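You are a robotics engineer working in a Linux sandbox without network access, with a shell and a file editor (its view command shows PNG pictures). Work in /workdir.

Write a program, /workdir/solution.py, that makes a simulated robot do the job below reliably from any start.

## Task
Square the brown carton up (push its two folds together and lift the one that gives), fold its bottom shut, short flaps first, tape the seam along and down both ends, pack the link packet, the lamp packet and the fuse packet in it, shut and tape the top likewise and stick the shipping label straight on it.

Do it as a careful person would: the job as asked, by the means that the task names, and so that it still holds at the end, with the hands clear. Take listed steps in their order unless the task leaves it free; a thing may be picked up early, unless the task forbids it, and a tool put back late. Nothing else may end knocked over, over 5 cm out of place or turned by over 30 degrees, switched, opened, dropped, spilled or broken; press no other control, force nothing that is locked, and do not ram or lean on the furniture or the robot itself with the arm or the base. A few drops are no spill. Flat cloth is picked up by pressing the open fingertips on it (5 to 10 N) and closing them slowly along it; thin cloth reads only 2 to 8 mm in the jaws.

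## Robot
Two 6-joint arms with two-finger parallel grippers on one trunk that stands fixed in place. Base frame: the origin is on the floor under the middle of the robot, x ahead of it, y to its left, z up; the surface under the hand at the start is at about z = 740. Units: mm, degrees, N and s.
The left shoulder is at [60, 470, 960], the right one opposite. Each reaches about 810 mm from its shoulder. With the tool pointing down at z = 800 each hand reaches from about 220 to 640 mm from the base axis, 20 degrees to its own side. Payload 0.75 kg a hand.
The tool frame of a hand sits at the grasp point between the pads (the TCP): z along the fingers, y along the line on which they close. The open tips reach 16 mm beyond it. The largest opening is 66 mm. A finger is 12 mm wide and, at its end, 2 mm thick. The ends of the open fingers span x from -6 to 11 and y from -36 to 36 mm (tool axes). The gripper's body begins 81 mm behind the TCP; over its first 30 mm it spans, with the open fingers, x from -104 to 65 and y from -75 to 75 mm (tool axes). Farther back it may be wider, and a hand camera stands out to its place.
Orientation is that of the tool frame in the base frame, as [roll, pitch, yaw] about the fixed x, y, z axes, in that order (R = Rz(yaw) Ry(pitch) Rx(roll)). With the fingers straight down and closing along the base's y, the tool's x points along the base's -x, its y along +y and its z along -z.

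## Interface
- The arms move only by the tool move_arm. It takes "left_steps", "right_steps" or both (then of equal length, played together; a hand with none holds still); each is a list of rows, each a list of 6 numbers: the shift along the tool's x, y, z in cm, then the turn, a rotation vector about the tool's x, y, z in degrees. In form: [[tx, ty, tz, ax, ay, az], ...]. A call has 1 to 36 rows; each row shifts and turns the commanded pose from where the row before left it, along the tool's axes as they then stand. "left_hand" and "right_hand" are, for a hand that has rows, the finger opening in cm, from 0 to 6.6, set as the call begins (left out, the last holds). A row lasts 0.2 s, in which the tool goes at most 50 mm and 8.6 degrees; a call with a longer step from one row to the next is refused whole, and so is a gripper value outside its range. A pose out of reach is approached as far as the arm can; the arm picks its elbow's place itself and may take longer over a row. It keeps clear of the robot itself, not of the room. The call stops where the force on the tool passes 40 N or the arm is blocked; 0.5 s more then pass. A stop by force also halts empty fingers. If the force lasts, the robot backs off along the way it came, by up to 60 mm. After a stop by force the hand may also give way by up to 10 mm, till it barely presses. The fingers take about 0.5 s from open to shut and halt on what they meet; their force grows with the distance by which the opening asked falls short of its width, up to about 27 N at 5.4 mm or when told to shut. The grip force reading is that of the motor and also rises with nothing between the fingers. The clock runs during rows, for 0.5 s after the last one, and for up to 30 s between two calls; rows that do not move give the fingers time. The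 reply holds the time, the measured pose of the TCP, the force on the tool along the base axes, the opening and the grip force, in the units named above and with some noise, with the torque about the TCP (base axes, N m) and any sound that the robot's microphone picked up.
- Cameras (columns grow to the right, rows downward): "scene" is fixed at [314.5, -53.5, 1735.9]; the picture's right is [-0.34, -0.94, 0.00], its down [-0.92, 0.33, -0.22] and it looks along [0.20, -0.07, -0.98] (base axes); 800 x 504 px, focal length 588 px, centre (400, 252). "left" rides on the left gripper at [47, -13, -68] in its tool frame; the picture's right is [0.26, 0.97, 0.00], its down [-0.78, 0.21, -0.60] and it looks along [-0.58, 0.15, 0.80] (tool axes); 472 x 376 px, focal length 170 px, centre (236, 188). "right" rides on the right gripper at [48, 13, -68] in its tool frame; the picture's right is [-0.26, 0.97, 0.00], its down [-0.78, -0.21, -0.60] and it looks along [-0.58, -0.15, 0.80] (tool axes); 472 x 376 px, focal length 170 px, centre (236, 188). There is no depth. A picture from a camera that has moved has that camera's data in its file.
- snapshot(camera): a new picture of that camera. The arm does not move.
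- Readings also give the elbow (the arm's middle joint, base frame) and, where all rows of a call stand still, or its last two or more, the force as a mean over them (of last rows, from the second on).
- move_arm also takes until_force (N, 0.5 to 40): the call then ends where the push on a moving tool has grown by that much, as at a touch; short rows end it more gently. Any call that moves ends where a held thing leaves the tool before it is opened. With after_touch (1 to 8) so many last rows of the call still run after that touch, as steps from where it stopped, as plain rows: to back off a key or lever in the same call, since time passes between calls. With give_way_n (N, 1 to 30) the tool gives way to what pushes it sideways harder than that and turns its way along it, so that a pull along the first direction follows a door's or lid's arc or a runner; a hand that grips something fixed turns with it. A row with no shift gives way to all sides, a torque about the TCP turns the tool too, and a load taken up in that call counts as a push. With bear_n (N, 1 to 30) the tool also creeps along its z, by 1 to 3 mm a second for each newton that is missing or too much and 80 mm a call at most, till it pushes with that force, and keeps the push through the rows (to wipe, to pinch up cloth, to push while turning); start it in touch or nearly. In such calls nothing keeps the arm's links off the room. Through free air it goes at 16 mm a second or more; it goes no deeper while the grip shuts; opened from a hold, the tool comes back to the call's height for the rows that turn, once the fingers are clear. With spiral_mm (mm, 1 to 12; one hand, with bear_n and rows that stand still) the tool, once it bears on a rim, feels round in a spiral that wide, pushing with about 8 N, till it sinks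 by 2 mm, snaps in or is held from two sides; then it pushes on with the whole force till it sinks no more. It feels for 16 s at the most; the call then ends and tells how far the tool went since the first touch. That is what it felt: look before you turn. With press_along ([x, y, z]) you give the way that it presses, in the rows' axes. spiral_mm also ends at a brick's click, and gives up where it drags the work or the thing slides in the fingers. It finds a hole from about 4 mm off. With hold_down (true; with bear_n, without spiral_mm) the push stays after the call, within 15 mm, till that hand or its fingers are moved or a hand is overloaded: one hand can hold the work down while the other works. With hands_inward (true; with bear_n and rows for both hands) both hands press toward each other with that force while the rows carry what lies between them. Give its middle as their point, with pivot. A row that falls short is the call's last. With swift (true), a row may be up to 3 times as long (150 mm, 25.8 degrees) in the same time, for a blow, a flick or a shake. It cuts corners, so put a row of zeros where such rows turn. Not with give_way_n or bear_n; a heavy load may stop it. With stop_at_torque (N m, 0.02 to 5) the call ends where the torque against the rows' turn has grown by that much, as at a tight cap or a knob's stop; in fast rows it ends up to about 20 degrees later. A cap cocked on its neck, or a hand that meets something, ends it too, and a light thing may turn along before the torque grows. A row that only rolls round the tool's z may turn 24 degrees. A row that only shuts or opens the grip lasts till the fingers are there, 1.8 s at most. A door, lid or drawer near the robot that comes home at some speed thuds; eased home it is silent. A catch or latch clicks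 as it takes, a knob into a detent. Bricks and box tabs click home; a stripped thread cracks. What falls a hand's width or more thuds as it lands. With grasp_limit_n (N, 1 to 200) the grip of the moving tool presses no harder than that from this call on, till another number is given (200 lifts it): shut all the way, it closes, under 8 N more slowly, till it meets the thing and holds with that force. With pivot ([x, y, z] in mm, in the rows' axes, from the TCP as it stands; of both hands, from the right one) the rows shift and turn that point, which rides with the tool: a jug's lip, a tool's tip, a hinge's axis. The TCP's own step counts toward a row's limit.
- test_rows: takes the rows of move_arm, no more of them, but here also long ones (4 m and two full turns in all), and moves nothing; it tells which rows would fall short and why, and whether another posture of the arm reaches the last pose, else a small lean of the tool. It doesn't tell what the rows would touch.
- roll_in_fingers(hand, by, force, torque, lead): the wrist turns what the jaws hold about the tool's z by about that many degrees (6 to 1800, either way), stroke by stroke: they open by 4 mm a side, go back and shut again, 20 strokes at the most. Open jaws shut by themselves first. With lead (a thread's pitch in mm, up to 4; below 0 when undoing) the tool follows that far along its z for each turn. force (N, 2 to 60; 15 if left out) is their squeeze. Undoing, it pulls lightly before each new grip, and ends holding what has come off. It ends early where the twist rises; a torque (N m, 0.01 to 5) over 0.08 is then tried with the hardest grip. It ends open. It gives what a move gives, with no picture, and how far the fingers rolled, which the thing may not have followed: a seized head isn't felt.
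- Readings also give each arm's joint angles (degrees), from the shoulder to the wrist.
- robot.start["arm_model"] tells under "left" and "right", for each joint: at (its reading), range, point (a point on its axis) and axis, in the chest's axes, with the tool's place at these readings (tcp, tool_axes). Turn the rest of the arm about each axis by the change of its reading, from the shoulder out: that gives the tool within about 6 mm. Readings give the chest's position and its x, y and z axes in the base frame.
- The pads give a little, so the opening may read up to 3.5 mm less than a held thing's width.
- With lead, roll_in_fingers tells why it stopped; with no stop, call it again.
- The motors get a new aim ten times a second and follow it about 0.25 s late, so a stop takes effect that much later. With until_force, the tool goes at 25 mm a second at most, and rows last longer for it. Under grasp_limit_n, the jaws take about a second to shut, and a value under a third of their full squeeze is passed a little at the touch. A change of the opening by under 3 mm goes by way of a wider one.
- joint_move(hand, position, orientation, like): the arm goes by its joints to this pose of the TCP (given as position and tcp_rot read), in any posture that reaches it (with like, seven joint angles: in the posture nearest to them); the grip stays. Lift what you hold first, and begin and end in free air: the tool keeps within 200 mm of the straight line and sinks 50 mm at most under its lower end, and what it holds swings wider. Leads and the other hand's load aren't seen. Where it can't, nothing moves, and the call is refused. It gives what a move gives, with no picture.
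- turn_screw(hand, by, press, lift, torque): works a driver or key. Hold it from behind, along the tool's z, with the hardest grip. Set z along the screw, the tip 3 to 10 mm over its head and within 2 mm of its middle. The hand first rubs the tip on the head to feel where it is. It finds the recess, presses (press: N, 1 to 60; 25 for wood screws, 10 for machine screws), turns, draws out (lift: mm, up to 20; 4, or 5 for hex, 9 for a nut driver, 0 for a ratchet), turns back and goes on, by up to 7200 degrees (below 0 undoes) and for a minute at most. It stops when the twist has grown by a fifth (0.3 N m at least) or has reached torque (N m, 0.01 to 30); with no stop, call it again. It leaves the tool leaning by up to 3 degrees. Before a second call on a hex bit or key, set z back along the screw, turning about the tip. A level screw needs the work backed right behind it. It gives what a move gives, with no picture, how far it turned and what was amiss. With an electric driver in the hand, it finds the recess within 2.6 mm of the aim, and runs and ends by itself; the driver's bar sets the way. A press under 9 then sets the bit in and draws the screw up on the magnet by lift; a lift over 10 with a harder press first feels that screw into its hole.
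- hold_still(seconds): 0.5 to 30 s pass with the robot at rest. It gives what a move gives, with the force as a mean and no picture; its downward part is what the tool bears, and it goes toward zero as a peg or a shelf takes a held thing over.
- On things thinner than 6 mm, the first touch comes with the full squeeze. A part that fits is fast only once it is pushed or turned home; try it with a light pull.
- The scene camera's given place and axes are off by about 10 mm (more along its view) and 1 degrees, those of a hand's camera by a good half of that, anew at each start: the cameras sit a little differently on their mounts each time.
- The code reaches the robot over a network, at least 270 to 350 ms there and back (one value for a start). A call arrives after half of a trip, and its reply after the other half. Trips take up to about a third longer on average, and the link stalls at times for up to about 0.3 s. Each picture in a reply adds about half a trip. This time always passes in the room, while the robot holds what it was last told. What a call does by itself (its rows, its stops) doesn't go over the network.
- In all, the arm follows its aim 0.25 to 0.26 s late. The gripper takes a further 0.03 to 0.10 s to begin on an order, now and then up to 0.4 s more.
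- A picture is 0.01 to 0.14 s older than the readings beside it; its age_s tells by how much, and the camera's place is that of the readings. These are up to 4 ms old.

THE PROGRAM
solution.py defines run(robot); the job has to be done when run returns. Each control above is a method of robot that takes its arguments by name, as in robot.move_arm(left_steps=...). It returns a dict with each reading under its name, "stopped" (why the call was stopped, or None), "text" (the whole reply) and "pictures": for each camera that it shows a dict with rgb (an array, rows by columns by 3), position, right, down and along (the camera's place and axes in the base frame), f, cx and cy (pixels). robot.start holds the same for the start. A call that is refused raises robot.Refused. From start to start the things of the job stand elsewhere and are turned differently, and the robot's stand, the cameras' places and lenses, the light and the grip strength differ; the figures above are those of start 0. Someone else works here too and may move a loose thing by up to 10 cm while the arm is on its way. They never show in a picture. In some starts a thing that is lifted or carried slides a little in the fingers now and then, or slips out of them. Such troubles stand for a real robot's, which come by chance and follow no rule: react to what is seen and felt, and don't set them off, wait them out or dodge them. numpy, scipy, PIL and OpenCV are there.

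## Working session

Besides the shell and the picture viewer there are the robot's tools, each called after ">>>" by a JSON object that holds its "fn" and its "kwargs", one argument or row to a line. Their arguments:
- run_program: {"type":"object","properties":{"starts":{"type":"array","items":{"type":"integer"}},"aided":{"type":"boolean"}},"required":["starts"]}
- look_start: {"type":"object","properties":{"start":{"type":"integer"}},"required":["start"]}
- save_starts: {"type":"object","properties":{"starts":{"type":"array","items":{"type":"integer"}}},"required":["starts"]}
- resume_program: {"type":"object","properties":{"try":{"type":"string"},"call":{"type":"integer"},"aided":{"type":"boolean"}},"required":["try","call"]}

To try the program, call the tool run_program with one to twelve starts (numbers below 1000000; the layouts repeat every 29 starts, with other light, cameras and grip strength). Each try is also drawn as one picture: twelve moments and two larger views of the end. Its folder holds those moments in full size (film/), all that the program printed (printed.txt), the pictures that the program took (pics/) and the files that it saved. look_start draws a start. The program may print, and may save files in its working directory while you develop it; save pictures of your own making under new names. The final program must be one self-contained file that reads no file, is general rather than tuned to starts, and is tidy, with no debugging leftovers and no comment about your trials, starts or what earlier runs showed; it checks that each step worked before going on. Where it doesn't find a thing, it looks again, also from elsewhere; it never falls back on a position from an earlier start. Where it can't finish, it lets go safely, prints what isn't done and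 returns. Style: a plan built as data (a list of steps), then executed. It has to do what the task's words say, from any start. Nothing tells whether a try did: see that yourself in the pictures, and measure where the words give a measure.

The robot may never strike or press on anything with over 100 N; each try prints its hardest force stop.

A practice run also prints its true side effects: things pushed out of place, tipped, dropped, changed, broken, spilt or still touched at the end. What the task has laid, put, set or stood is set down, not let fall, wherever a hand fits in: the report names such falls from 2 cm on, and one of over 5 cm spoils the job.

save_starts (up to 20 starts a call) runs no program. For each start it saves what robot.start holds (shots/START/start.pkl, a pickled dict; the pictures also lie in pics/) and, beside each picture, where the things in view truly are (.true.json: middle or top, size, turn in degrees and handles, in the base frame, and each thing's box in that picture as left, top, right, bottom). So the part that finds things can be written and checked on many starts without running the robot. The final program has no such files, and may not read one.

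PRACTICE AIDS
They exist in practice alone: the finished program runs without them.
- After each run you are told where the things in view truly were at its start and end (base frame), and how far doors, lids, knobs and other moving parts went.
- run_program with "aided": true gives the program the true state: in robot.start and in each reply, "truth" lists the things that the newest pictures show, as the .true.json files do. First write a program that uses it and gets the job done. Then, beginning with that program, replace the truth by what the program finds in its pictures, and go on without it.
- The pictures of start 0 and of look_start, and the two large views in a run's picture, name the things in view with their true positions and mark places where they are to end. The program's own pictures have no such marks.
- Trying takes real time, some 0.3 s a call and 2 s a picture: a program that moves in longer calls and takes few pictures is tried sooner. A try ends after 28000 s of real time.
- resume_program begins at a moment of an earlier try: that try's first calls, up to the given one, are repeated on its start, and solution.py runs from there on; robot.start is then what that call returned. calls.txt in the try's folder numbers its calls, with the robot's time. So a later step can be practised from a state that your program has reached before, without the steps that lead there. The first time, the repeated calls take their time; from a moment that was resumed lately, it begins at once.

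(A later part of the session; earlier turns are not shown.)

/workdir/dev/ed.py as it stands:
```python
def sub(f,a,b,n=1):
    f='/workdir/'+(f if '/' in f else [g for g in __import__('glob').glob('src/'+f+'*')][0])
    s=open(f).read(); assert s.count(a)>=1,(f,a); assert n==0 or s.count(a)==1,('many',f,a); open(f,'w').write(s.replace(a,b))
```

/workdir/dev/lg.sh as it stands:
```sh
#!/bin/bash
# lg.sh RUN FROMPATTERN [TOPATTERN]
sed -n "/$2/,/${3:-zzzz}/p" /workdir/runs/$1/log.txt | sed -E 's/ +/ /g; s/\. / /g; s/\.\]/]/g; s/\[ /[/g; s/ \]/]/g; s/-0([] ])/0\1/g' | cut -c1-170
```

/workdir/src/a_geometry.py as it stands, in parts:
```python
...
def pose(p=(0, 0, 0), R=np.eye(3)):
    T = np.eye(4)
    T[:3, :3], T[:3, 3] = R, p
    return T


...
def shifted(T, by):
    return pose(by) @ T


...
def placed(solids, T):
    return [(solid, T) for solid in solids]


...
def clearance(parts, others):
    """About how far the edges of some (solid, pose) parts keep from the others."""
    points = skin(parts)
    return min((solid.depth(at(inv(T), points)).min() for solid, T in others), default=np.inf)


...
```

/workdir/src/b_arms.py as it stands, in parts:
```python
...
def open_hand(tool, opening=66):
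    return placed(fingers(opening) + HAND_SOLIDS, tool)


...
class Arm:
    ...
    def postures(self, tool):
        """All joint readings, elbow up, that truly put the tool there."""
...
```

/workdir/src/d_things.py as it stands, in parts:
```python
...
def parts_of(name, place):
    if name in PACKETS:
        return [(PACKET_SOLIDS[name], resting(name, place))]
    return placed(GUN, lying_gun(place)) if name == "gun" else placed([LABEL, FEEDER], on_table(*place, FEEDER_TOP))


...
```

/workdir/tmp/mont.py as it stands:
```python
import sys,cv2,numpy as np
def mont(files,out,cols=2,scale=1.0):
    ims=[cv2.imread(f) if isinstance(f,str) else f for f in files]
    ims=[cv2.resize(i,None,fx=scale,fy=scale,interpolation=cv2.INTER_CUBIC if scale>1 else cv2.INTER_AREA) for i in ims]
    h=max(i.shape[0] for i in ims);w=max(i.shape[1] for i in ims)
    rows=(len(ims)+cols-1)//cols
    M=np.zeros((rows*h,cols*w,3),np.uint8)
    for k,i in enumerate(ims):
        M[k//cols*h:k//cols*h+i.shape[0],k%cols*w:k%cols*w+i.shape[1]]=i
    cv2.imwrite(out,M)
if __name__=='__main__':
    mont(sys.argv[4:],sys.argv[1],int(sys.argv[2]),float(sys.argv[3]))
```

```bash
cd /workdir && cat src/a_geometry.py src/f_bench.py src/z_job.py dev/dry.py
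```

```text
import collections
import contextlib
import functools
import itertools
import re

import cv2
import numpy as np
from scipy.spatial import ConvexHull
from scipy.spatial.transform import Rotation

HANDS = ("left", "right")
SIDE = {"left": -1, "right": 1}
TABLE = 740.0
X, Y, Z = np.eye(3)


# ---------------------------------------------------------------- geometry

def unit(v):
    v = np.asarray(v, float)
    return v / np.maximum(np.linalg.norm(v, axis=-1, keepdims=True), 1e-12)


def spin(degrees):
    """Rotation matrix of a rotation vector given in degrees."""
    return cv2.Rodrigues(np.radians(np.asarray(degrees, float)))[0]


def spin_of(R):
    return Rotation.from_matrix(R[:3, :3]).as_rotvec(degrees=True)


def pose(p=(0, 0, 0), R=np.eye(3)):
    T = np.eye(4)
    T[:3, :3], T[:3, 3] = R, p
    return T


def inv(T):
    return pose(-T[:3, :3].T @ T[:3, 3], T[:3, :3].T)


def at(T, points):
    return np.asarray(points, float) @ T[:3, :3].T + T[:3, 3]


def about(point, degrees):
    """The turn by a rotation vector about an axis through a point."""
    R = spin(degrees)
    return pose(np.asarray(point, float) - R @ point, R)


def on_table(x, y, yaw, z=0.0):
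    return pose((x, y, TABLE + z), spin(Z * yaw))


def shifted(T, by):
    return pose(by) @ T


def heading(v):
    return float(np.degrees(np.arctan2(v[1], v[0])))


def aim(z, x=None, y=None):
    """Axes with the given z, and with x or y as near to the hint as may be."""
    z = unit(z)
    if x is None:
        x = np.cross(y, z)
    x = unit(x - z * np.dot(x, z))
    return np.column_stack([x, np.cross(z, x), z])


def blend(A, B, s):
    turn = spin_of(A[:3, :3].T @ B[:3, :3])
    return pose(A[:3, 3] + s * (B[:3, 3] - A[:3, 3]), A[:3, :3] @ spin(s * turn))


def gap(A, B):
    """Distance and angle between two poses."""
    return np.linalg.norm(A[:3, 3] - B[:3, 3]), np.linalg.norm(spin_of(A[:3, :3].T @ B[:3, :3]))


class Solid:
    """A convex body: its corners, face planes and edges."""

    def __init__(self, points):
        hull = ConvexHull(np.asarray(points, float))
        self.points = hull.points[hull.vertices]
        self.planes, face = np.unique(hull.equations.round(5) + 0.0, axis=0, return_inverse=True)
        face = face.ravel()
        edges, sides = [], []
        for i, (corners, neighbours) in enumerate(zip(hull.simplices, hull.neighbors)):
            for k, j in enumerate(neighbours):
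                if i < j and face[i] != face[j]:
                    edges.append(hull.points[np.delete(corners, k)])
                    sides.append((face[i], face[j]))
        self.edges, self.sides = np.array(edges), np.array(sides)
        self.skin = np.vstack([np.linspace(a, b, int(np.linalg.norm(b - a) / 16) + 2) for a, b in edges])

    def depth(self, points):
        """About how far points lie outside the body; below zero inside."""
        return (points @ self.planes[:, :3].T + self.planes[:, 3]).max(-1)

    def hit(self, eye, rays):
        """How far along each ray the body is met; infinite where it is missed."""
        slope = rays @ self.planes[:, :3].T
        slope[abs(slope) < 1e-9] = 1e-9
        t = -(self.planes[:, :3] @ eye + self.planes[:, 3]) / slope
        enter = np.where(slope < 0, t, 0).max(-1)
        leave = np.where(slope > 0, t, np.inf).min(-1)
        return np.where(enter < leave, enter, np.inf)

    def outline(self, eye):
        facing = self.planes[:, :3] @ eye + self.planes[:, 3] > 0
        return self.edges[facing[self.sides[:, 0]] != facing[self.sides[:, 1]]]


def block(xs, ys, zs):
    return Solid(list(itertools.product(xs, ys, zs)))


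def disc(x, y, radius, zs, n=24):
    turns = np.arange(n) * 2 * np.pi / n
    return Solid([(x + radius * np.cos(a), y + radius * np.sin(a), z) for a in turns for z in zs])


def placed(solids, T):
    return [(solid, T) for solid in solids]


def skin(parts):
    return np.vstack([at(T, solid.skin) for solid, T in parts])


def clearance(parts, others):
    """About how far the edges of some (solid, pose) parts keep from the others."""
    points = skin(parts)
    return min((solid.depth(at(inv(T), points)).min() for solid, T in others), default=np.inf)


def cast(parts, eye, rays):
    """Distance to the nearest of the parts along each ray; infinite where none is met."""
    return np.min([solid.hit(at(inv(T), eye), rays @ T[:3, :3]) for solid, T in parts], 0)


# ---------------------------------------------------------------- the bench

SURVEY = {"left": ((430, 150, 920, 45, -135, -135), (440, 70, 940, 45, -60, -60), (400, -30, 900, 30, -60, -90),
                   (340, 210, 930, 45, -60, 135), (500, -30, 910, 45, -90, 90), (310, -100, 930, 30, -60, 45)),
          "right": ((460, -470, 970, 30, -105, 120), (330, -260, 920, 30, -15, 45), (420, -20, 920, 30, -30, 30),
                    (460, -370, 920, 30, 60, -105), (390, -40, 910, 15, 150, -45), (420, -200, 910, 30, 165, -90))}
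# Places from which a hand's camera overlooks its side of the table.
LOOKOUTS = {"left": ((320, 190, 1010, 0, 0, 0), (400, 230, 1020, 10, -90, -70), (310, 20, 1060, 0, 0, -20)),
            "right": ((330, -480, 1000, 0, 0, 0), (440, -440, 1020, 15, 90, 80), (420, -640, 980, 0, 0, 60))}


class Bench(Body):
    """The robot with its cameras, and what it knows of the things on the table."""

    def __init__(self, robot):
        super().__init__(robot)
        self.balance, self.places, self.taken = {}, {}, {}
        self.scene = self.table = self.carton = None
        self.surveys, self.creased = 0, set()

    def things(self, *but):
        """The solids of what lies on the table; the carton is taken as one lump."""
        parts = [part for name, place in self.places.items() if name not in but for part in parts_of(name, place)]
        if "carton" not in but:
            corners = np.vstack([at(T, solid.points) for solid, T in carton_model(self.carton)[1]])
            parts.append((Solid(corners), np.eye(4)))
        return parts

    def obstacles(self):
        if self.carton is None:
            return super().obstacles() + [(FURNITURE[0], pose(Z * 90))]
        return super().obstacles() + self.things()

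    def let_go(self, hand, opening):
        self.grip(**{hand: opening})
        self.arms[hand].held = []
        self.taken.pop(hand, None)

    def look(self, name):
        view = View(name, self.robot.snapshot(camera=name)["pictures"][name], self.balance.get(name))
        self.balance[name] = view.balance
        if name in HANDS:
            arm = self.arms[name]
            arm.q = view.q = arm.refine(view.given @ inv(arm.given_mount), arm.q)
            view.camera = arm.now @ arm.mount
        elif self.scene is not None:
            view.camera = self.scene
        if self.scene is not None:
            for arm in self.arms.values():
                unseen = [*HAND_SOLIDS, *LINK_SOLIDS.values()] * (arm.name == name)
                view.blockers += [part for part in arm.parts(arm.q) if part[0] not in unseen]
        return view

    def views(self, *names):
        return [self.look(name) for name in ("scene",) + names]

    def past_carton(self, views):
        """The same pictures, in which what the carton hides does not count once that is no longer flat."""
        if self.carton[SKEW] != FLAT_SKEW:
            for view in views:
                view.blockers += self.things(*self.places)
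        return views

    def survey(self):
        """Look at the table from many places and calibrate arms and cameras on it."""
        self.scene = self.carton = None
        self.park()
        views = self.views(*HANDS)
        for name in HANDS:
            for stand in SURVEY[name]:
                tool = pose(stand[:3] + Z * 15 * self.surveys, tilted(*stand[3:]))
                self.swing({name: self.arms[name].solve(tool, UPRIGHT)})
                views.append(self.look(name))
            self.park(name)
        self.surveys += 1
        places, shares = calibrate(self, views)
        if np.percentile(shares, 20) < 0.3 or np.median(shares) < 0.5:
            raise Trouble("the pictures of the flat carton do not agree")
        self.scene, self.table = views[0].camera, on_table(*places["table"])
        self.carton = flat_state(places["carton"])
        self.find(*FINDERS)

    def seek(self, hands, judge):
        """Judge pictures from where the hands are, then from elsewhere, till judge is content."""
        if judge(self.views(*hands)):
            return True
        free = [name for name in hands if not self.arms[name].held and not self.arms[name].push.any()]
        for stands in zip(*(LOOKOUTS[name] for name in free)):
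            self.reach(**{name: pose(stand[:3], tilted(*stand[3:])) for name, stand in zip(free, stands)},
                       **{name + "_hand": 6.6 for name in free})
            if judge(self.views(*hands)):
                return True
        return False

    def find(self, *names, hands=HANDS):
        """Look where packets, gun or label are now; what is only poorly seen is looked at from elsewhere too."""
        best = dict.fromkeys(names, 0.0)

        def judge(views):
            views = self.past_carton(views)
            for name in [name for name in names if best[name] < 0.6]:
                share, place = FINDERS[name](views)
                if share > max(best[name], 0.4):
                    best[name], self.places[name] = share, place
            return min(best.values()) >= 0.6

        if not self.seek(hands, judge) and not all(best.values()):
            raise Trouble("cannot find the " + " or the ".join(name for name in names if not best[name]))

    def locate(self, *hands, skew=2.0, flaps=0.0, rolls=()):
        """Look where the carton is now and how it is bent; gives how far it is from where it was thought.

        skew and flaps tell how unsure those angles are; rolls are other ways in which it may stand.
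        """
        before = self.carton
        spread = np.r_[14, 14, 4, 0, skew, np.zeros(8)]
        spread[FLAPS[self.upper_end]] = flaps = flaps * (self.upper_end in self.creased)

        def judge(views):
            guesses = [np.r_[before[PLACE], roll, before[SKEW:]] for roll in (before[ROLL], *rolls)]
            how = (spread, "card tape", "table grey")
            share, state = best_fit(views, carton_shape, guesses, *how)
            if share < 0.75:
                if flaps > 10:
                    guesses += [with_flaps(before, self.upper_end, angle) for angle in (15, 50, 90)]
                guesses = [state] + [align(views, carton_shape, guess, *how) for guess in guesses if skew]
                guesses += [flat_state(find_flat(views))] * int(before[ROLL] == 0)
                share, state = best_fit(views, carton_shape, guesses, *how)
            if share > 0.35:
                state[SKEW + 1:] = np.minimum(state[SKEW + 1:], 90)
                self.carton = state if 7 < state[SKEW] < 168 else flat_state(state[PLACE])
            return share > 0.35

        if not self.seek(hands, judge):
            raise Trouble("cannot make out the carton")
        return np.linalg.norm((self.carton - before)[PLACE] * (1, 1, 2))

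    @property
    def upper_end(self):
        """-1 while the carton's bottom is up, else 1."""
        return -1 if self.carton[ROLL] < 0 else 1

    @property
    def middle(self):
        return carton_model(self.carton)[0]

    @property
    def rim(self):
        """The middle of the upper long hinges' plane: x to the right along the seam, y away, z up."""
        return pose(self.middle[:3, 3] + 48 * Z, spin(Z * self.carton[2]))


# ---------------------------------------------------------------- the job

class Job(Packing, Taping, Labelling):
    def __init__(self, robot):
        super().__init__(robot)
        self.stations, self.squeezes, self.labelled = {}, 0, False
        self.gun_home = None
        self.packed, self.roller, self.strips = [], np.eye(4), collections.Counter()

    def recover(self, for_good=False):
        """After a mishap: put down what is held and bring the hands clear. The label is kept for another try."""
        self.wait()
        for hand, arm in self.arms.items():
            name = self.taken.get(hand, [None])[0]
            if name == "gun" and arm.opening < 12 or name in PACKETS and not self.has_packet(hand):
                self.let_go(hand, arm.opening + 30)
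            elif not name and self.carton is not None and arm.push[2] > HOLD[2] / 2:
                self.grip(**{hand: arm.opening + 20})
        if self.left.push[2] < HOLD[2] / 2 and self.creased:
            self.let_flaps_spring()
        self.withdraw(*HANDS)
        for hand, (name, place) in list(self.taken.items()):
            if name in PACKETS:
                self.set_packet(name, hand, place)
            elif name == "gun":
                self.put_gun_back()
            elif for_good:
                self.put_label_back()
        self.park()


# A step's actions, each with its arguments, are begun again from the first one if any of them fails.
Step = collections.namedtuple("Step", "what actions tries", defaults=(4,))
SHUT_AND_TAPE = [(Job.fold_shorts,), (Job.fold_far,), (Job.fold_near,), (Job.take_gun,), (Job.lay_tape,),
                 (Job.put_gun_back,), (Job.check_tape,)]
PLAN = [
    Step("look the table over", [(Job.survey,), (Job.choose_stations,)]),
    Step("lay the packets aside", [(Job.make_room,)]),
    Step("square the carton up", [(Job.square,)], tries=6),
    Step("shut and tape its bottom", [(Job.stand, "taping", -90), *SHUT_AND_TAPE], tries=5),
    Step("turn it over", [(Job.stand, "packing", 90)]),
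    *(Step(f"pack the {name} packet", [(Job.stand, "packing", 90), (Job.pack, name)]) for name in PACKETS),
    Step("shut and tape its top", [(Job.stand, "taping", 90), *SHUT_AND_TAPE], tries=5),
    Step("lay the label on", [(Job.lay_label,)]),
    Step("press the label on and see that it is straight", [(Job.press_label,), (Job.check_label,)], tries=2),
    Step("see that the tape gun lies where it was", [(Job.tidy_gun,)], tries=2),
    Step("bring the hands clear", [(Job.park,)]),
]


def attempt(job, step):
    """Try a step till it has worked; gives whether it has."""
    mishaps = (Trouble, job.robot.Refused, ArithmeticError, LookupError, ValueError)
    for tried in range(1, step.tries + 1):
        try:
            for action, *arguments in step.actions:
                action(job, *arguments)
            return True
        except mishaps as error:
            print(f"Trying to {step.what}: {error}.")
        for _ in range(2):
            with contextlib.suppress(*mishaps):
                job.recover(for_good=tried == step.tries)
                break
    return False


def run(robot):
    job = Job(robot)
    for done, step in enumerate(PLAN):
        if not attempt(job, step):
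            print("Not done: " + "; ".join(rest.what for rest in PLAN[done:]) + ".")
            return
    print("The carton is packed, taped and labelled.")
"""python dev/dry.py LAYOUTS... : run the plan on an ideal kinematic robot with ideal eyes"""
import sys,os
sys.path.insert(0,'/workdir/dev')
import lib
from lib import *
lib.DRY=True
def layout(k):
    f=f'/workdir/ck/layout{k}.pkl'
    if not os.path.exists(f):
        s0=pickle.load(open(f'/workdir/shots/{k}/start.pkl','rb')); T={}
        for g in glob.glob(f'/workdir/shots/{k}/pics/*.true.json'): T.update({t['name'].replace('brown carton ',''):t for t in json.load(open(g))['things']})
        P=lambda n,a=0:np.r_[T[n]['centre'][:2],T[n]['yaw']+a]
        pl={n:P(n+' packet') for n in PACKETS}; pl['label']=P('shipping label',90); V=[View('scene',s0['pictures']['scene'])]
        pl['gun']=P('red tape gun') if 'red tape gun' in T else {1:np.r_[480,-470,10.],6:np.r_[464,-506,10.]}.get(k,find_gun(V)[1])
        c=true_state(T,flat_state(find_flat(V))); tb=search(V,"table",0,[oblong((0,400),(-800,0))],np.arange(-12,13,2),((100,700),(-560,560)),"grey")[0]
        pickle.dump((pl,c[:3],tb),open(f,'wb'))
    return pickle.load(open(f,'rb'))
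class Fake:
    Refused=KeyError; truth={}
    def __init__(s,k): s.start=pickle.load(open(f'/workdir/shots/{k}/start.pkl','rb')); s.n=0; s.last={'time_s':0}; s.L=layout(k)
    def __getattr__(s,k):
        def f(**kw):
            s.n+=1; s.last['time_s']+=.9+.2*max([len(v) for n,v in kw.items() if n.endswith('_steps')]+[0])
            for h in HANDS:
                if h+'_hand' in kw:
                    w=kw[h+'_hand']*10; a=s.b.arms[h]
                    for n,p in s.b.places.items():
                        if w==0 and clearance(placed(fingers(0),a.aimed),parts_of(n,p))<0: w={'gun':21.7,'label':0}.get(n) if n not in PACKETS else abs((inv(resting(n,p))@a.aimed)[:3,1]).round()@PACKETS[n]-1
                    a.opening=w
            return {}
        return f
def take(b,r):
    for a in b.arms.values(): a.q=a.goal.copy()
    if abs(b.right.push[1])>15: b.right.q=b.right.solve(shifted(b.right.now,12*Y),b.right.q)
def survey(b):
    pl,c,tb=b.robot.L; b.places={k:v.copy() for k,v in pl.items()}; b.carton=flat_state(c); b.table=on_table(*tb); b.scene=np.eye(4); b.park(); exec(os.environ.get('ODD',''))
Body.take=take; Bench.find=lambda *a,**k:None; Bench.locate=lambda *a,**k:0.; PLAN[0].actions[0]=(survey,)
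Job.seen_outside=lambda b,n:n in b.places; Job.seen_inside=lambda b,n:n not in b.places and not b.taken
_room=Body.room; _swing=Body.swing
def room(b,*a): r=_room(b,*a); b._r.append(r); return r
def swing(b,*a,**k):
    b._r=[]; _swing(b,*a,**k)
    if max(b._r)<0 or len(b._r)>16: print('   route',who(),len(b._r),round(max(b._r)))
Body.room=room; Body.swing=swing
_set=Job.set_packet
def setp(b,n,h,p): print('  ',n,h[0],round(np.degrees(np.arccos(-b.arms[h].aimed[2,2].clip(-1,1)))),p[:3].round().astype(int).tolist(),end=''); _set(b,n,h,p)
Job.set_packet=setp
if os.path.exists('/workdir/dev/dry_more.py'): exec(open('/workdir/dev/dry_more.py').read())
def go(r,last=None):
    b=r.b=Job(r); t=time.time()
    for i,step in enumerate(PLAN[:last]):
        try:
            for f,*a in step.actions: f(b,*a)
        except Trouble as e:
            import traceback; print(' FAIL',step.what,e,[f'{f.name}:{f.lineno}' for f in traceback.extract_tb(e.__traceback__)][1:4]); return False
    print(' ok',r.n,'calls',round(r.last['time_s']),'s cpu',round(time.time()-t)); report(); return True
if __name__=='__main__':
    for k in sys.argv[2:] or range(19):
        r=Fake(int(k)); print(k,r.L[2][:2].astype(int),end=''); go(r,int(sys.argv[1]))
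```

```bash
cd /workdir && sed -n 1,90p src/d_things.py; dev/lg.sh runs/067_start179 "Trying" | head -40
```

```text
# ---------------------------------------------------------------- the things

LONG, WIDE, CARD, FLAP = 200.0, 140.0, 3.5, 71.5     # the carton's inner size, board and flaps
WALLS = (("front", LONG, 48.0), ("right", WIDE, 44.0), ("back", LONG, 48.0), ("left", WIDE, 44.0))
WALL_SOLIDS = [block((0, length), (-half, half), (-CARD, 0)) for _, length, half in WALLS]
FLAP_SOLIDS = {end: [block((3, length - 3), (0, end * FLAP), (-CARD, 0)) for _, length, _ in WALLS]
               for end in (-1, 1)}
FLAT_SKEW = 2.2
FLAT_SHAPE = [oblong((-170, 170), (-119, 119))]
PACKETS = {"link": (50.0, 110.0, 35.0), "lamp": (52.0, 85.0, 38.0), "fuse": (45.0, 85.0, 30.0)}
PACKET_SOLIDS = {name: block((-w / 2, w / 2), (-l / 2, l / 2), (0, h)) for name, (w, l, h) in PACKETS.items()}
TABLE_SOLID = block((0, 1000), (-1000, 0), (-0.01, 0))
HOLLOW = block((-101, 101), (-44, 44), (-71, 71))
# The gun lies on its side plate: x toward its head, z up.
HANDLE = Solid([(x, -17 + a * y, 29 + b * z) for x in (-152, -27) for y, z in ((11, 12), (8, 15))
                for a, b in itertools.product((1, -1), repeat=2)])
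TAPE_ROLL, ROLLER = disc(35, 5, 57, (6, 54)), disc(143, -51, 11, (6, 54), 12)
PLATE = Solid([(x, y, z) for z in (0, 5)
               for x, y in ((-42, 21), (69, 20), (149, -51), (144, -59), (0, -40), (-42, -30))])
GUN = [HANDLE, TAPE_ROLL, ROLLER, PLATE]
# The label on its feeder: x along the label, away from the end that stands out.
FEEDER_TOP = 75.0
LABEL, FEEDER = block((-50, 50), (-30, 30), (-0.3, 0.3)), block((-28, 92), (-60, 60), (-FEEDER_TOP, -0.5))


def carton_parts(T, skew=FLAT_SKEW, bottom=(0, 0, 0, 0), top=(0, 0, 0, 0)):
    """Walls, bottom flaps and top flaps. T lies on the front wall's outer face, y toward the top."""
    hinge, walls = T @ pose((-LONG / 2, 0, CARD)), []
    for (_, length, _), bend in zip(WALLS, (skew, 180 - skew) * 2):
        walls.append(hinge)
        hinge = hinge @ pose(X * length, spin(-Y * bend))
    parts = list(zip(WALL_SOLIDS, walls))
    for end, angles in ((-1, bottom), (1, top)):
        parts += [(solid, wall @ pose(Y * end * half, spin(X * end * angle)))
                  for solid, wall, (_, _, half), angle in zip(FLAP_SOLIDS[end], walls, WALLS, angles)]
    return parts


# A carton's state: where its middle is, its yaw, its roll about its length, its skew, its flaps.
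PLACE, ROLL, SKEW, FLAPS = slice(0, 3), 3, 4, {-1: slice(5, 9), 1: slice(9, 13)}


def carton_model(state):
    """The pose of the middle of a carton that rests on the table, and its parts."""
    skew = np.radians(state[SKEW])
    middle = on_table(*state[PLACE]) @ pose(R=spin(X * state[ROLL]))
    corner = pose((-WIDE / 2 * np.cos(skew), 0, -CARD - WIDE / 2 * np.sin(skew)))
    parts = carton_parts(middle @ corner, state[SKEW], state[FLAPS[-1]], state[FLAPS[1]])
    lift = pose(Z * (TABLE - min(at(T, solid.points)[:, 2].min() for solid, T in parts)))
    return lift @ middle, [(solid, lift @ T) for solid, T in parts]


def carton_shape(state):
    """The carton's parts with its hollow filled in when it stands, as that is too dark to see through."""
    middle, parts = carton_model(state)
    return parts + [(HOLLOW, middle)] * bool(abs(state[ROLL]) > 45)


FLAT_PARTS = carton_parts(pose(-WIDE / 2 * X))


def flat_parts(place):
    T = on_table(*place)
    return [(solid, T @ part) for solid, part in FLAT_PARTS]


def flat_state(place):
    return np.r_[place, 0, FLAT_SKEW, np.zeros(8)]


def with_flaps(state, end, angle):
    """The state with one end's long flaps at an angle and its short ones folded in."""
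    state = state.copy()
    state[FLAPS[end]] = angle, max(angle, 75), angle, max(angle, 75)
    return state


def resting(name, place):
    """A packet's pose. Its place may go on with how high it rests and its turns about its width and length."""
    x, y, yaw, lift, pitch, roll = np.r_[place, 0, 0, 0][:6]
    T = pose(R=spin(X * pitch) @ spin(Y * roll)) @ pose(-Z * PACKETS[name][2] / 2)
    return on_table(x, y, yaw, max(lift, 0) - at(T, PACKET_SOLIDS[name].points)[:, 2].min()) @ T


def lying_gun(place):
    """The gun's pose. Its place goes on with a roll of -90 or 90 if it stands on its tape and the end of its handle."""
    x, y, yaw, roll = np.r_[place, 0][:4]
    T = pose(R=spin(-Y * np.interp(roll, (-90, 0, 90), (20.5, 0, 7.3))) @ spin(X * roll)) @ pose(-29 * Z)
    return on_table(x, y, yaw, -min(at(T, solid.points)[:, 2].min() for solid in GUN)) @ T
sed: can't read /workdir/runs/runs/067_start179/log.txt: No such file or directory
```

```bash
cd /workdir && cat dev/lib.py | head -80; cat dev/stub.py
```

```text
import os,glob,pickle,time,sys,json
os.environ.setdefault('OMP_NUM_THREADS','1')
for _f in sorted(glob.glob('/workdir/src/*.py')): exec(compile(open(_f).read(),_f,'exec'))
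from scipy.optimize import least_squares
np.set_printoptions(precision=1, suppress=True, linewidth=200)
sys.path.append('/workdir/tmp')
from mont import mont
def wrap(angle, period=360.0):
    return (angle + period / 2) % period - period / 2


def draw(view,parts=(),s=1.0,col=(0,255,0),im=None):
    if im is None: im=cv2.resize(cv2.cvtColor(np.uint8(view.rgb),cv2.COLOR_RGB2BGR),None,fx=s,fy=s,interpolation=cv2.INTER_CUBIC)
    if len(parts):
        for p in view.outline(parts,4)[2]: cv2.circle(im,tuple(np.int32((p+.5)*s*16-8)),12,col,-1,cv2.LINE_AA,4)
    return im
class Proxy:
    def __init__(s,robot,n=0): s._r=robot; s.n=n; s.start=robot.start; s.last=robot.start; s.Refused=robot.Refused; s.truth={}; s.note(robot.start)
    def note(s,r):
        if 'truth' in r: s.truth={t['name'].replace('brown carton ',''):t for t in r['truth']}
        for l in r.get('text','').split('\n'):
            if l and not l.startswith(('left_','right_','time_s','chest','taken')) and 'joints allow' not in l and 'stops so far' not in l: print(f'  [{s.n}]',l[:200])
    def __getattr__(s,k):
        def f(**kw):
            s.n+=1; r=getattr(s._r,k)(**kw); s.note(r)
            if 'time_s' in r: s.last=r
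            return r
        return f
def sig(r): return np.r_[r['time_s'],r['left_joint angles'],r['right_joint angles']]
def check(b,name,wait=True):
    if wait: b.wait(0.5)
    keep(b)
    p=b.robot; d={k:v for k,v in b.__dict__.items() if k!='robot'}
    pickle.dump((sig(p.last),p.n,d),open(f'ck_{name}.pkl','wb')); print(f'CK {name} call {p.n} t {p.last["time_s"]}')
def saved(run,call):
    f=open(f'/workdir/runs/{run}/states.pkl','rb'); best=None
    while True:
        try: n,d=pickle.load(f)
        except EOFError: return best
        if n<=call: best=d
def keep(b):
    with open('states.pkl','ab') as f: pickle.dump((b.robot.n,{k:v for k,v in b.__dict__.items() if k not in('robot','views')}),f)
def begin(robot,run=None,call=None,cls=None):
    sys.stdout=open('log.txt','w',buffering=1)
    cls=cls or globals().get('Job',Bench); p=Proxy(robot)
    if run:
        b=cls.__new__(cls); b.__dict__.update(saved(run,call)); b.robot=p; p.n=call; b.resumed=run
        fresh=cls(Proxy(type('R',(),dict(start=pickle.load(open('/workdir/shots/0/start.pkl','rb')),Refused=None))))
        for o,n in [(b,fresh)]+[(b.arms[h],fresh.arms[h]) for h in HANDS]:
            for k,v in n.__dict__.items(): o.__dict__.setdefault(k,v)
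        return b
    if robot.start['time_s']>0:
        best=None
        for f in sorted(glob.glob('/workdir/runs/*/ck_*.pkl'),key=os.path.getmtime)[::-1][:600]:
            try: s,n,d=pickle.load(open(f,'rb'))
            except Exception: continue
            e=abs(s-sig(robot.start)).sum()
            if best is None or e<best[0]: best=(e,f,n,d)
            if e<.01: break
        b=cls.__new__(cls); b.__dict__.update(best[3]); b.robot=p; p.n=best[2]; b.resumed=best[1].split('ck_')[-1][:-4]; print('resumed',best[1][13:],round(best[0],1))
        return b
    b=cls(p); b.resumed=None; return b
def tr(b):
    T=b.robot.truth; o=''
    for n,t in T.items():
        if 'now' in t: o+=f" {''.join(w[0] for w in n.split()[:2])}={t['now']:.0f}"
        elif n in('brown carton','red tape gun'): o+=f" {n.split()[-1]}={np.array(t['centre'],int)} y{t['yaw']:.0f} t{t['tilt']}"
    return o
def st(b,h):
    a=b.arms[h]; return f"{h[0]}: tip {at(a.now,TIP)} err {at(a.now,TIP)-at(a.aimed,TIP)} dq {a.q-a.goal} F {a.force} w {a.opening}"
FILM=[]
def shot(b,name='scene',centre=(430,-170,800),size=520,parts=(),tag='',px=380):
    v=b.look(name); im=draw(v,parts)
    if name=='scene':
        c=v.project(np.array(centre,float)); r=size/2*v.f/np.linalg.norm(v.camera[:3,3]-centre); s=px/(2*r)
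        im=cv2.warpAffine(im,np.array([[s,0,px/2-s*c[0]],[0,s,px*.4-s*c[1]]]),(px,int(px*.8)),flags=cv2.INTER_CUBIC)
    else: im=cv2.resize(im[::-1,::-1],(px,int(px*.8)),interpolation=cv2.INTER_AREA)
    im=np.uint8(255*(im/255.)**.75); cv2.putText(im,f'{b.robot.n} {tag}',(3,14),0,.45,(0,255,255),1)
    FILM.append(im); mont(FILM,'m.png',4); return v
START=int(os.getcwd().split('start')[-1].split('_')[0]) if 'start' in os.getcwd() else -1
import sys; sys.path.insert(0,'/workdir/dev')
from lib import *
def gun_drops(b):
    steps(b,0,1)
    for k in range(7):
        try:
            b.take_gun()
            if k%2: b.move(right=tips_at((500,-500,TABLE+300),tilted(22,0)))
            b.grip(right=40); b.wait(1); b.leave_gun(); print('HOME',b.gun_home,b.places['gun']); b.tidy_gun(); print('NOW',b.places['gun'])
        except Trouble as e: print('gun',e); b.recover()
def slides(b):
    steps(b,0,3); b.stand('taping',-90); P=b.stations['taping']
    for d in ((30,-50,15),(-10,40,-20),(0,0,10)):
        try:
            print('AWAY',P+d); b.slide_open(P+d)
            if d[0]==0: b.carry(P,-90)
            print('BACK',P); b.stand('taping',-90)
        except Trouble as e: print('slide',e); b.recover()
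    steps(b,3,4)
def run(robot):
    b=begin(robot)
    if START==38: gun_drops(b)
    elif START in (121,23): slides(b)
    else: steps(b)
```

```bash
cd /workdir && cat dev/ed.py && python - <<'E'
import sys; sys.path.insert(0,'dev')
from ed import sub
sub('h','''        furniture = placed(FURNITURE, np.eye(4)) + [(BEAM, pose(10 * X))]
        return (all(self.arms[hand].postures(shifted(tool, step)) for step in (0 * Z, 65 * Z, 8 * X))
                and clearance(open_hand(tool, opening), others + furniture) > 3
''','''        furniture = placed(FURNITURE, np.eye(4)) + [(BEAM, pose(10 * X))]
        feeder = parts_of("label", self.places["label"])
        return (all(self.arms[hand].postures(shifted(tool, step)) for step in (0 * Z, 65 * Z, 8 * X))
                and clearance(open_hand(tool, opening), others + furniture) > 3
                and all(clearance(feeder, open_hand(shifted(tool, up * Z), opening)) > 6 for up in (0, 25, 50))
''')
E
ODD="b.places['fuse']=np.array([405,182,0.]);b.places['lamp']=np.array([254,218,0.])" python dev/dry.py 20 5; dev/lg.sh 067_start179 "fuse" | cut -c1-160 | head -30
```

```text
def sub(f,a,b,n=1):
    f='/workdir/'+(f if '/' in f else [g for g in __import__('glob').glob('src/'+f+'*')][0])
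    s=open(f).read(); assert s.count(a)>=1,(f,a); assert n==0 or s.count(a)==1,('many',f,a); open(f,'w').write(s.replace(a,b))
5 [200 277]   fuse l 50 [388, 196, -1]   link r 24 [253, 97, 179]   fuse l 20 [334, 227, -1]   link l 20 [406, 196, 179]
  from [ 80.3  57.5  22.3 141.5 -80.7 -18. ] [] 607
 ok 305 calls 779 s cpu 21
[35] find gun[444 -565 14] label[488 144 -4] link[562 -113 27] lamp[303 117 -9] fuse[439 -8 -61] [0.46, 0.66, 0.97, 0.93, 0.95]
DO choose_stations call 35 t 77
STEP 1 lay the packets aside call 35 t 77
DO make_room call 35 t 77
[39] find link[562 -112 27] lamp[303 117 -9] fuse[439 -8 -61] [0.96, 0.96, 0.95]
[42] find lamp[304 117 -9] [0.97]
[54] find link[562 -112 27] lamp[254 218 0] fuse[439 -8 -61] [0.94, 0.97, 0.96]
[57] find fuse[438 -9 -61] [0.96]
[70] find link[562 -112 27] lamp[254 218 0] fuse[331 169 0] [0.94, 0.97, 0.88]
[73] find fuse[331 169 0] [0.95]
 at ['make_room:162', 'pick_packet:186'] 76
Trying to lay the packets aside: the fuse packet is not in the fingers.
DO make_room call 83 t 181
[86] find link[562 -112 27] lamp[254 218 0] fuse[405 182 0] [0.95, 0.98, 0.87]
[89] find fuse[404 182 0] [0.79]
 [90] stopped in row 2 (left hand): the force on the tool passed its limit at 46 N (the readings are from after the stop); the commanded pose is now the measure
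 at ['make_room:162', 'pick_packet:181', 'move:400', 'play:436'] 90
Trying to lay the packets aside: a move was stopped: stopped in row 2 (left hand): the force on the tool passed its limit at 46 N (the readings are from after t
DO make_room call 99 t 206
[102] find link[562 -113 27] lamp[254 218 -1] fuse[405 182 0] [0.94, 0.98, 0.86]
[105] find fuse[404 182 0] [0.81]
 [106] stopped in row 2 (left hand): the force on the tool passed its limit at 56 N (the readings are from after the stop); the commanded pose is now the measur
 at ['make_room:162', 'pick_packet:181', 'move:400', 'play:436'] 106
Trying to lay the packets aside: a move was stopped: stopped in row 2 (left hand): the force on the tool passed its limit at 56 N (the readings are from after t
DO make_room call 115 t 231
[118] find link[562 -113 27] lamp[254 218 0] fuse[405 182 0] [0.95, 0.99, 0.85]
[121] find fuse[404 182 0] [0.83]
 [122] stopped in row 2 (left hand): the force on the tool passed its limit at 46 N (the readings are from after the stop); the commanded pose is now the measur
 at ['make_room:162', 'pick_packet:181', 'move:400', 'play:436'] 122
Trying to lay the packets aside: a move was stopped: stopped in row 2 (left hand): the force on the tool passed its limit at 46 N (the readings are from after t
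```

```bash
cd /workdir && ls dev tmp/*.py | head -80; cat dev/dry_more.py; grep -il "moved" runs/*/printed.txt | wc -l
```

```text
tmp/cal.py
tmp/col.py
tmp/e1.py
tmp/e2.py
tmp/e3.py
tmp/e4.py
tmp/e5.py
tmp/e6.py
tmp/e7.py
tmp/fing.py
tmp/g2.py
tmp/gr.py
tmp/greedy.py
tmp/gun.py
tmp/hold.py
tmp/k.py
tmp/lay.py
tmp/mont.py
tmp/o.py
tmp/pk.py
tmp/servo.py
tmp/stiff.py
tmp/study.py
tmp/study2.py
tmp/study3.py
tmp/t5.py
tmp/t_bad.py
tmp/t_bad2.py
tmp/t_body.py
tmp/t_c.py
tmp/t_c2.py
tmp/t_c3.py
tmp/t_carton.py
tmp/t_cross.py
tmp/t_edge.py
tmp/t_edge2.py
tmp/t_edge3.py
tmp/t_f.py
tmp/t_f2.py
tmp/t_find.py
tmp/t_fl.py
tmp/t_fp.py
tmp/t_fric.py
tmp/t_fric2.py
tmp/t_g.py
tmp/t_gg.py
tmp/t_gun.py
tmp/t_gun2.py
tmp/t_gv.py
tmp/t_gv2.py
tmp/t_gv3.py
tmp/t_gv4.py
tmp/t_gv5.py
tmp/t_hold.py
tmp/t_hold2.py
tmp/t_lab.py
tmp/t_lean.py
tmp/t_ls.py
tmp/t_pf.py
tmp/t_rand.py
tmp/t_red.py
tmp/t_roll.py
tmp/t_room.py
tmp/t_s2.py
tmp/t_sl.py
tmp/t_slide.py
tmp/t_st.py
tmp/t_stop.py
tmp/t_tape.py
tmp/t_tp.py
tmp/t_v.py
tmp/t_v2.py
tmp/t_w.py
tmp/unused.py
tmp/wall.py
tmp/z.py

dev:
__pycache__
base.py
_entry=Arm.entry; _reach=Body.reach
def reach(b,left=None,right=None,**k):
    try: _reach(b,left,right,**k)
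    except Trouble:
        for h,w in zip(HANDS,(left,right)):
            if w is not None and b.arms[h].entry(np.reshape(w,(-1,4,4))) is None:
                a=b.arms[h]; print('\n  ',h,[(round(np.linalg.norm(at(T,-200*Z)-a.shoulder)),*[q[3:].round().astype(int).tolist() for q in a.postures(T)[:1]]) for T in np.reshape(w,(-1,4,4))])
        raise
Body.reach=reach
_onward=Arm.onward
def onward(a,q,T,*m):
    try: return _onward(a,q,T,*m)
    except Trouble:
        if sys._getframe(1).f_code.co_name=='move': print('\n  from',q,a.postures(T),round(np.linalg.norm(at(T,-200*Z)-a.shoulder)))
        raise
Arm.onward=onward

def gg(b,*a):
    s=np.interp(b.carton[0],(355,420),(-3,8)); b.roller=pose(at(gun_in_hand((1,5,s,0)),(143,-51,29)),spin(Y*s)); b.right.held=placed(GUN,gun_in_hand((1,5,s,0))); return s
Job.gauge_gun=gg; Job.gauge_label=lambda b,s:(0,0,0,0); Bench.views=lambda *a:[0]; lib.tape_seen=lambda v,p,a:np.ones(3,bool); lib.fit=lambda *a:(1,(0,0,0))
_play=Body.play; WORST={}
def play(b,track,**k):
    f=sys._getframe(1)
    while f.f_code.co_name in('move','stay','grip','roll','settle'): f=f.f_back
    if f.f_code.co_name!='swing' and os.environ.get('V'):
        w=f'{f.f_code.co_name}:{f.f_lineno}'; n=len(next(iter(track.values())))
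        for i in list(range(0,n,3))+[n-1]:
            Q={h:track[h][i][0] if h in track else a.goal for h,a in b.arms.items()}; P={h:a.parts(Q[h]) for h,a in b.arms.items()}
            vals={'arms':min(clearance(P['left'],P['right']),clearance(P['right'],P['left']))-15}
            for h in track:
                a=b.arms[h]; vals[h[0]+'reach']=588-np.linalg.norm(a.frames(Q[h])[4][:3,3]-a.shoulder); vals[h[0]+'q5']=abs(Q[h][4])-10
                vals[h[0]+'things']=clearance(P[h][2:9],b.things('carton')+placed(FURNITURE,np.eye(4)))-3
                C=carton_model(b.carton)[1]
                if f.f_code.co_name in('pack','lay_label','peel_label','pick_packet','check_tape','lay_tape'): vals[h[0]+'carton']=min(clearance(P[h][2:9],C),clearance(C,P[h][2:9]))-3
            for key,v in vals.items():
                if v<0: WORST[w,key]=min(WORST.get((w,key),0),v)
    return _play(b,track,**k)
Body.play=play
def report():
    if WORST: print('    '+', '.join(f'{w} {k} {v:.0f}' for (w,k),v in WORST.items()))
    WORST.clear()
def fnd(b,*n,**k):
    if 'gun' in n and 'gun' not in b.places: b.places['gun']=b.gun_home.copy()
Bench.find=fnd
_order=Arm.order
def order(a,q):
    T=_order(a,q); d=np.linalg.norm(T[:3,3]-a.frames(q + (a.habits * a.traits()).sum(1) + a.bent + a.trim)[-1][:3,3])
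    if d>.1: w=who(('order','play','move','stay','swing','follow','reach','roll')); WORST[w,'beam']=min(WORST.get((w,'beam'),0),-d)
    return T
Arm.order=order
2
```

```bash
cd /workdir && cat tmp/t_rand.py; grep -h "someone\|Someone\|moved" runs/06[67]*/printed.txt runs/06[67]*/log.txt | head -20
```

```text
import sys; sys.path.insert(0,'/workdir/dev')
from dry import *
rng=np.random.default_rng(int(sys.argv[1])); t0=time.time()
while time.time()-t0<2400:
    k=int(rng.integers(19)); r=Fake(k); pl,c,tb=r.L; d=np.r_[rng.normal(0,5,2),0]
    pl={n:p+d for n,p in pl.items()}; c=c+d; tb=tb+d
    for _ in range(200):
        n=list(PACKETS)[rng.integers(3)]; p=pl[n]+np.r_[rng.uniform(-70,70,2),0]; P=parts_of(n,p)
        if clearance(P,[x for m in pl if m!=n for x in parts_of(m,pl[m])]+flat_parts(c))>12 and skin(P)[:,0].min()>tb[0] and skin(P)[:,1].max()<tb[1]: pl[n]=p; break
    r.L=(pl,c,tb); print(k,end=' ')
    if not go(r,3): pickle.dump((k,r.L),open(f'/workdir/tmp/bad_{k}_{int(time.time())%10000}.pkl','wb'))
    sys.stdout.flush()
```

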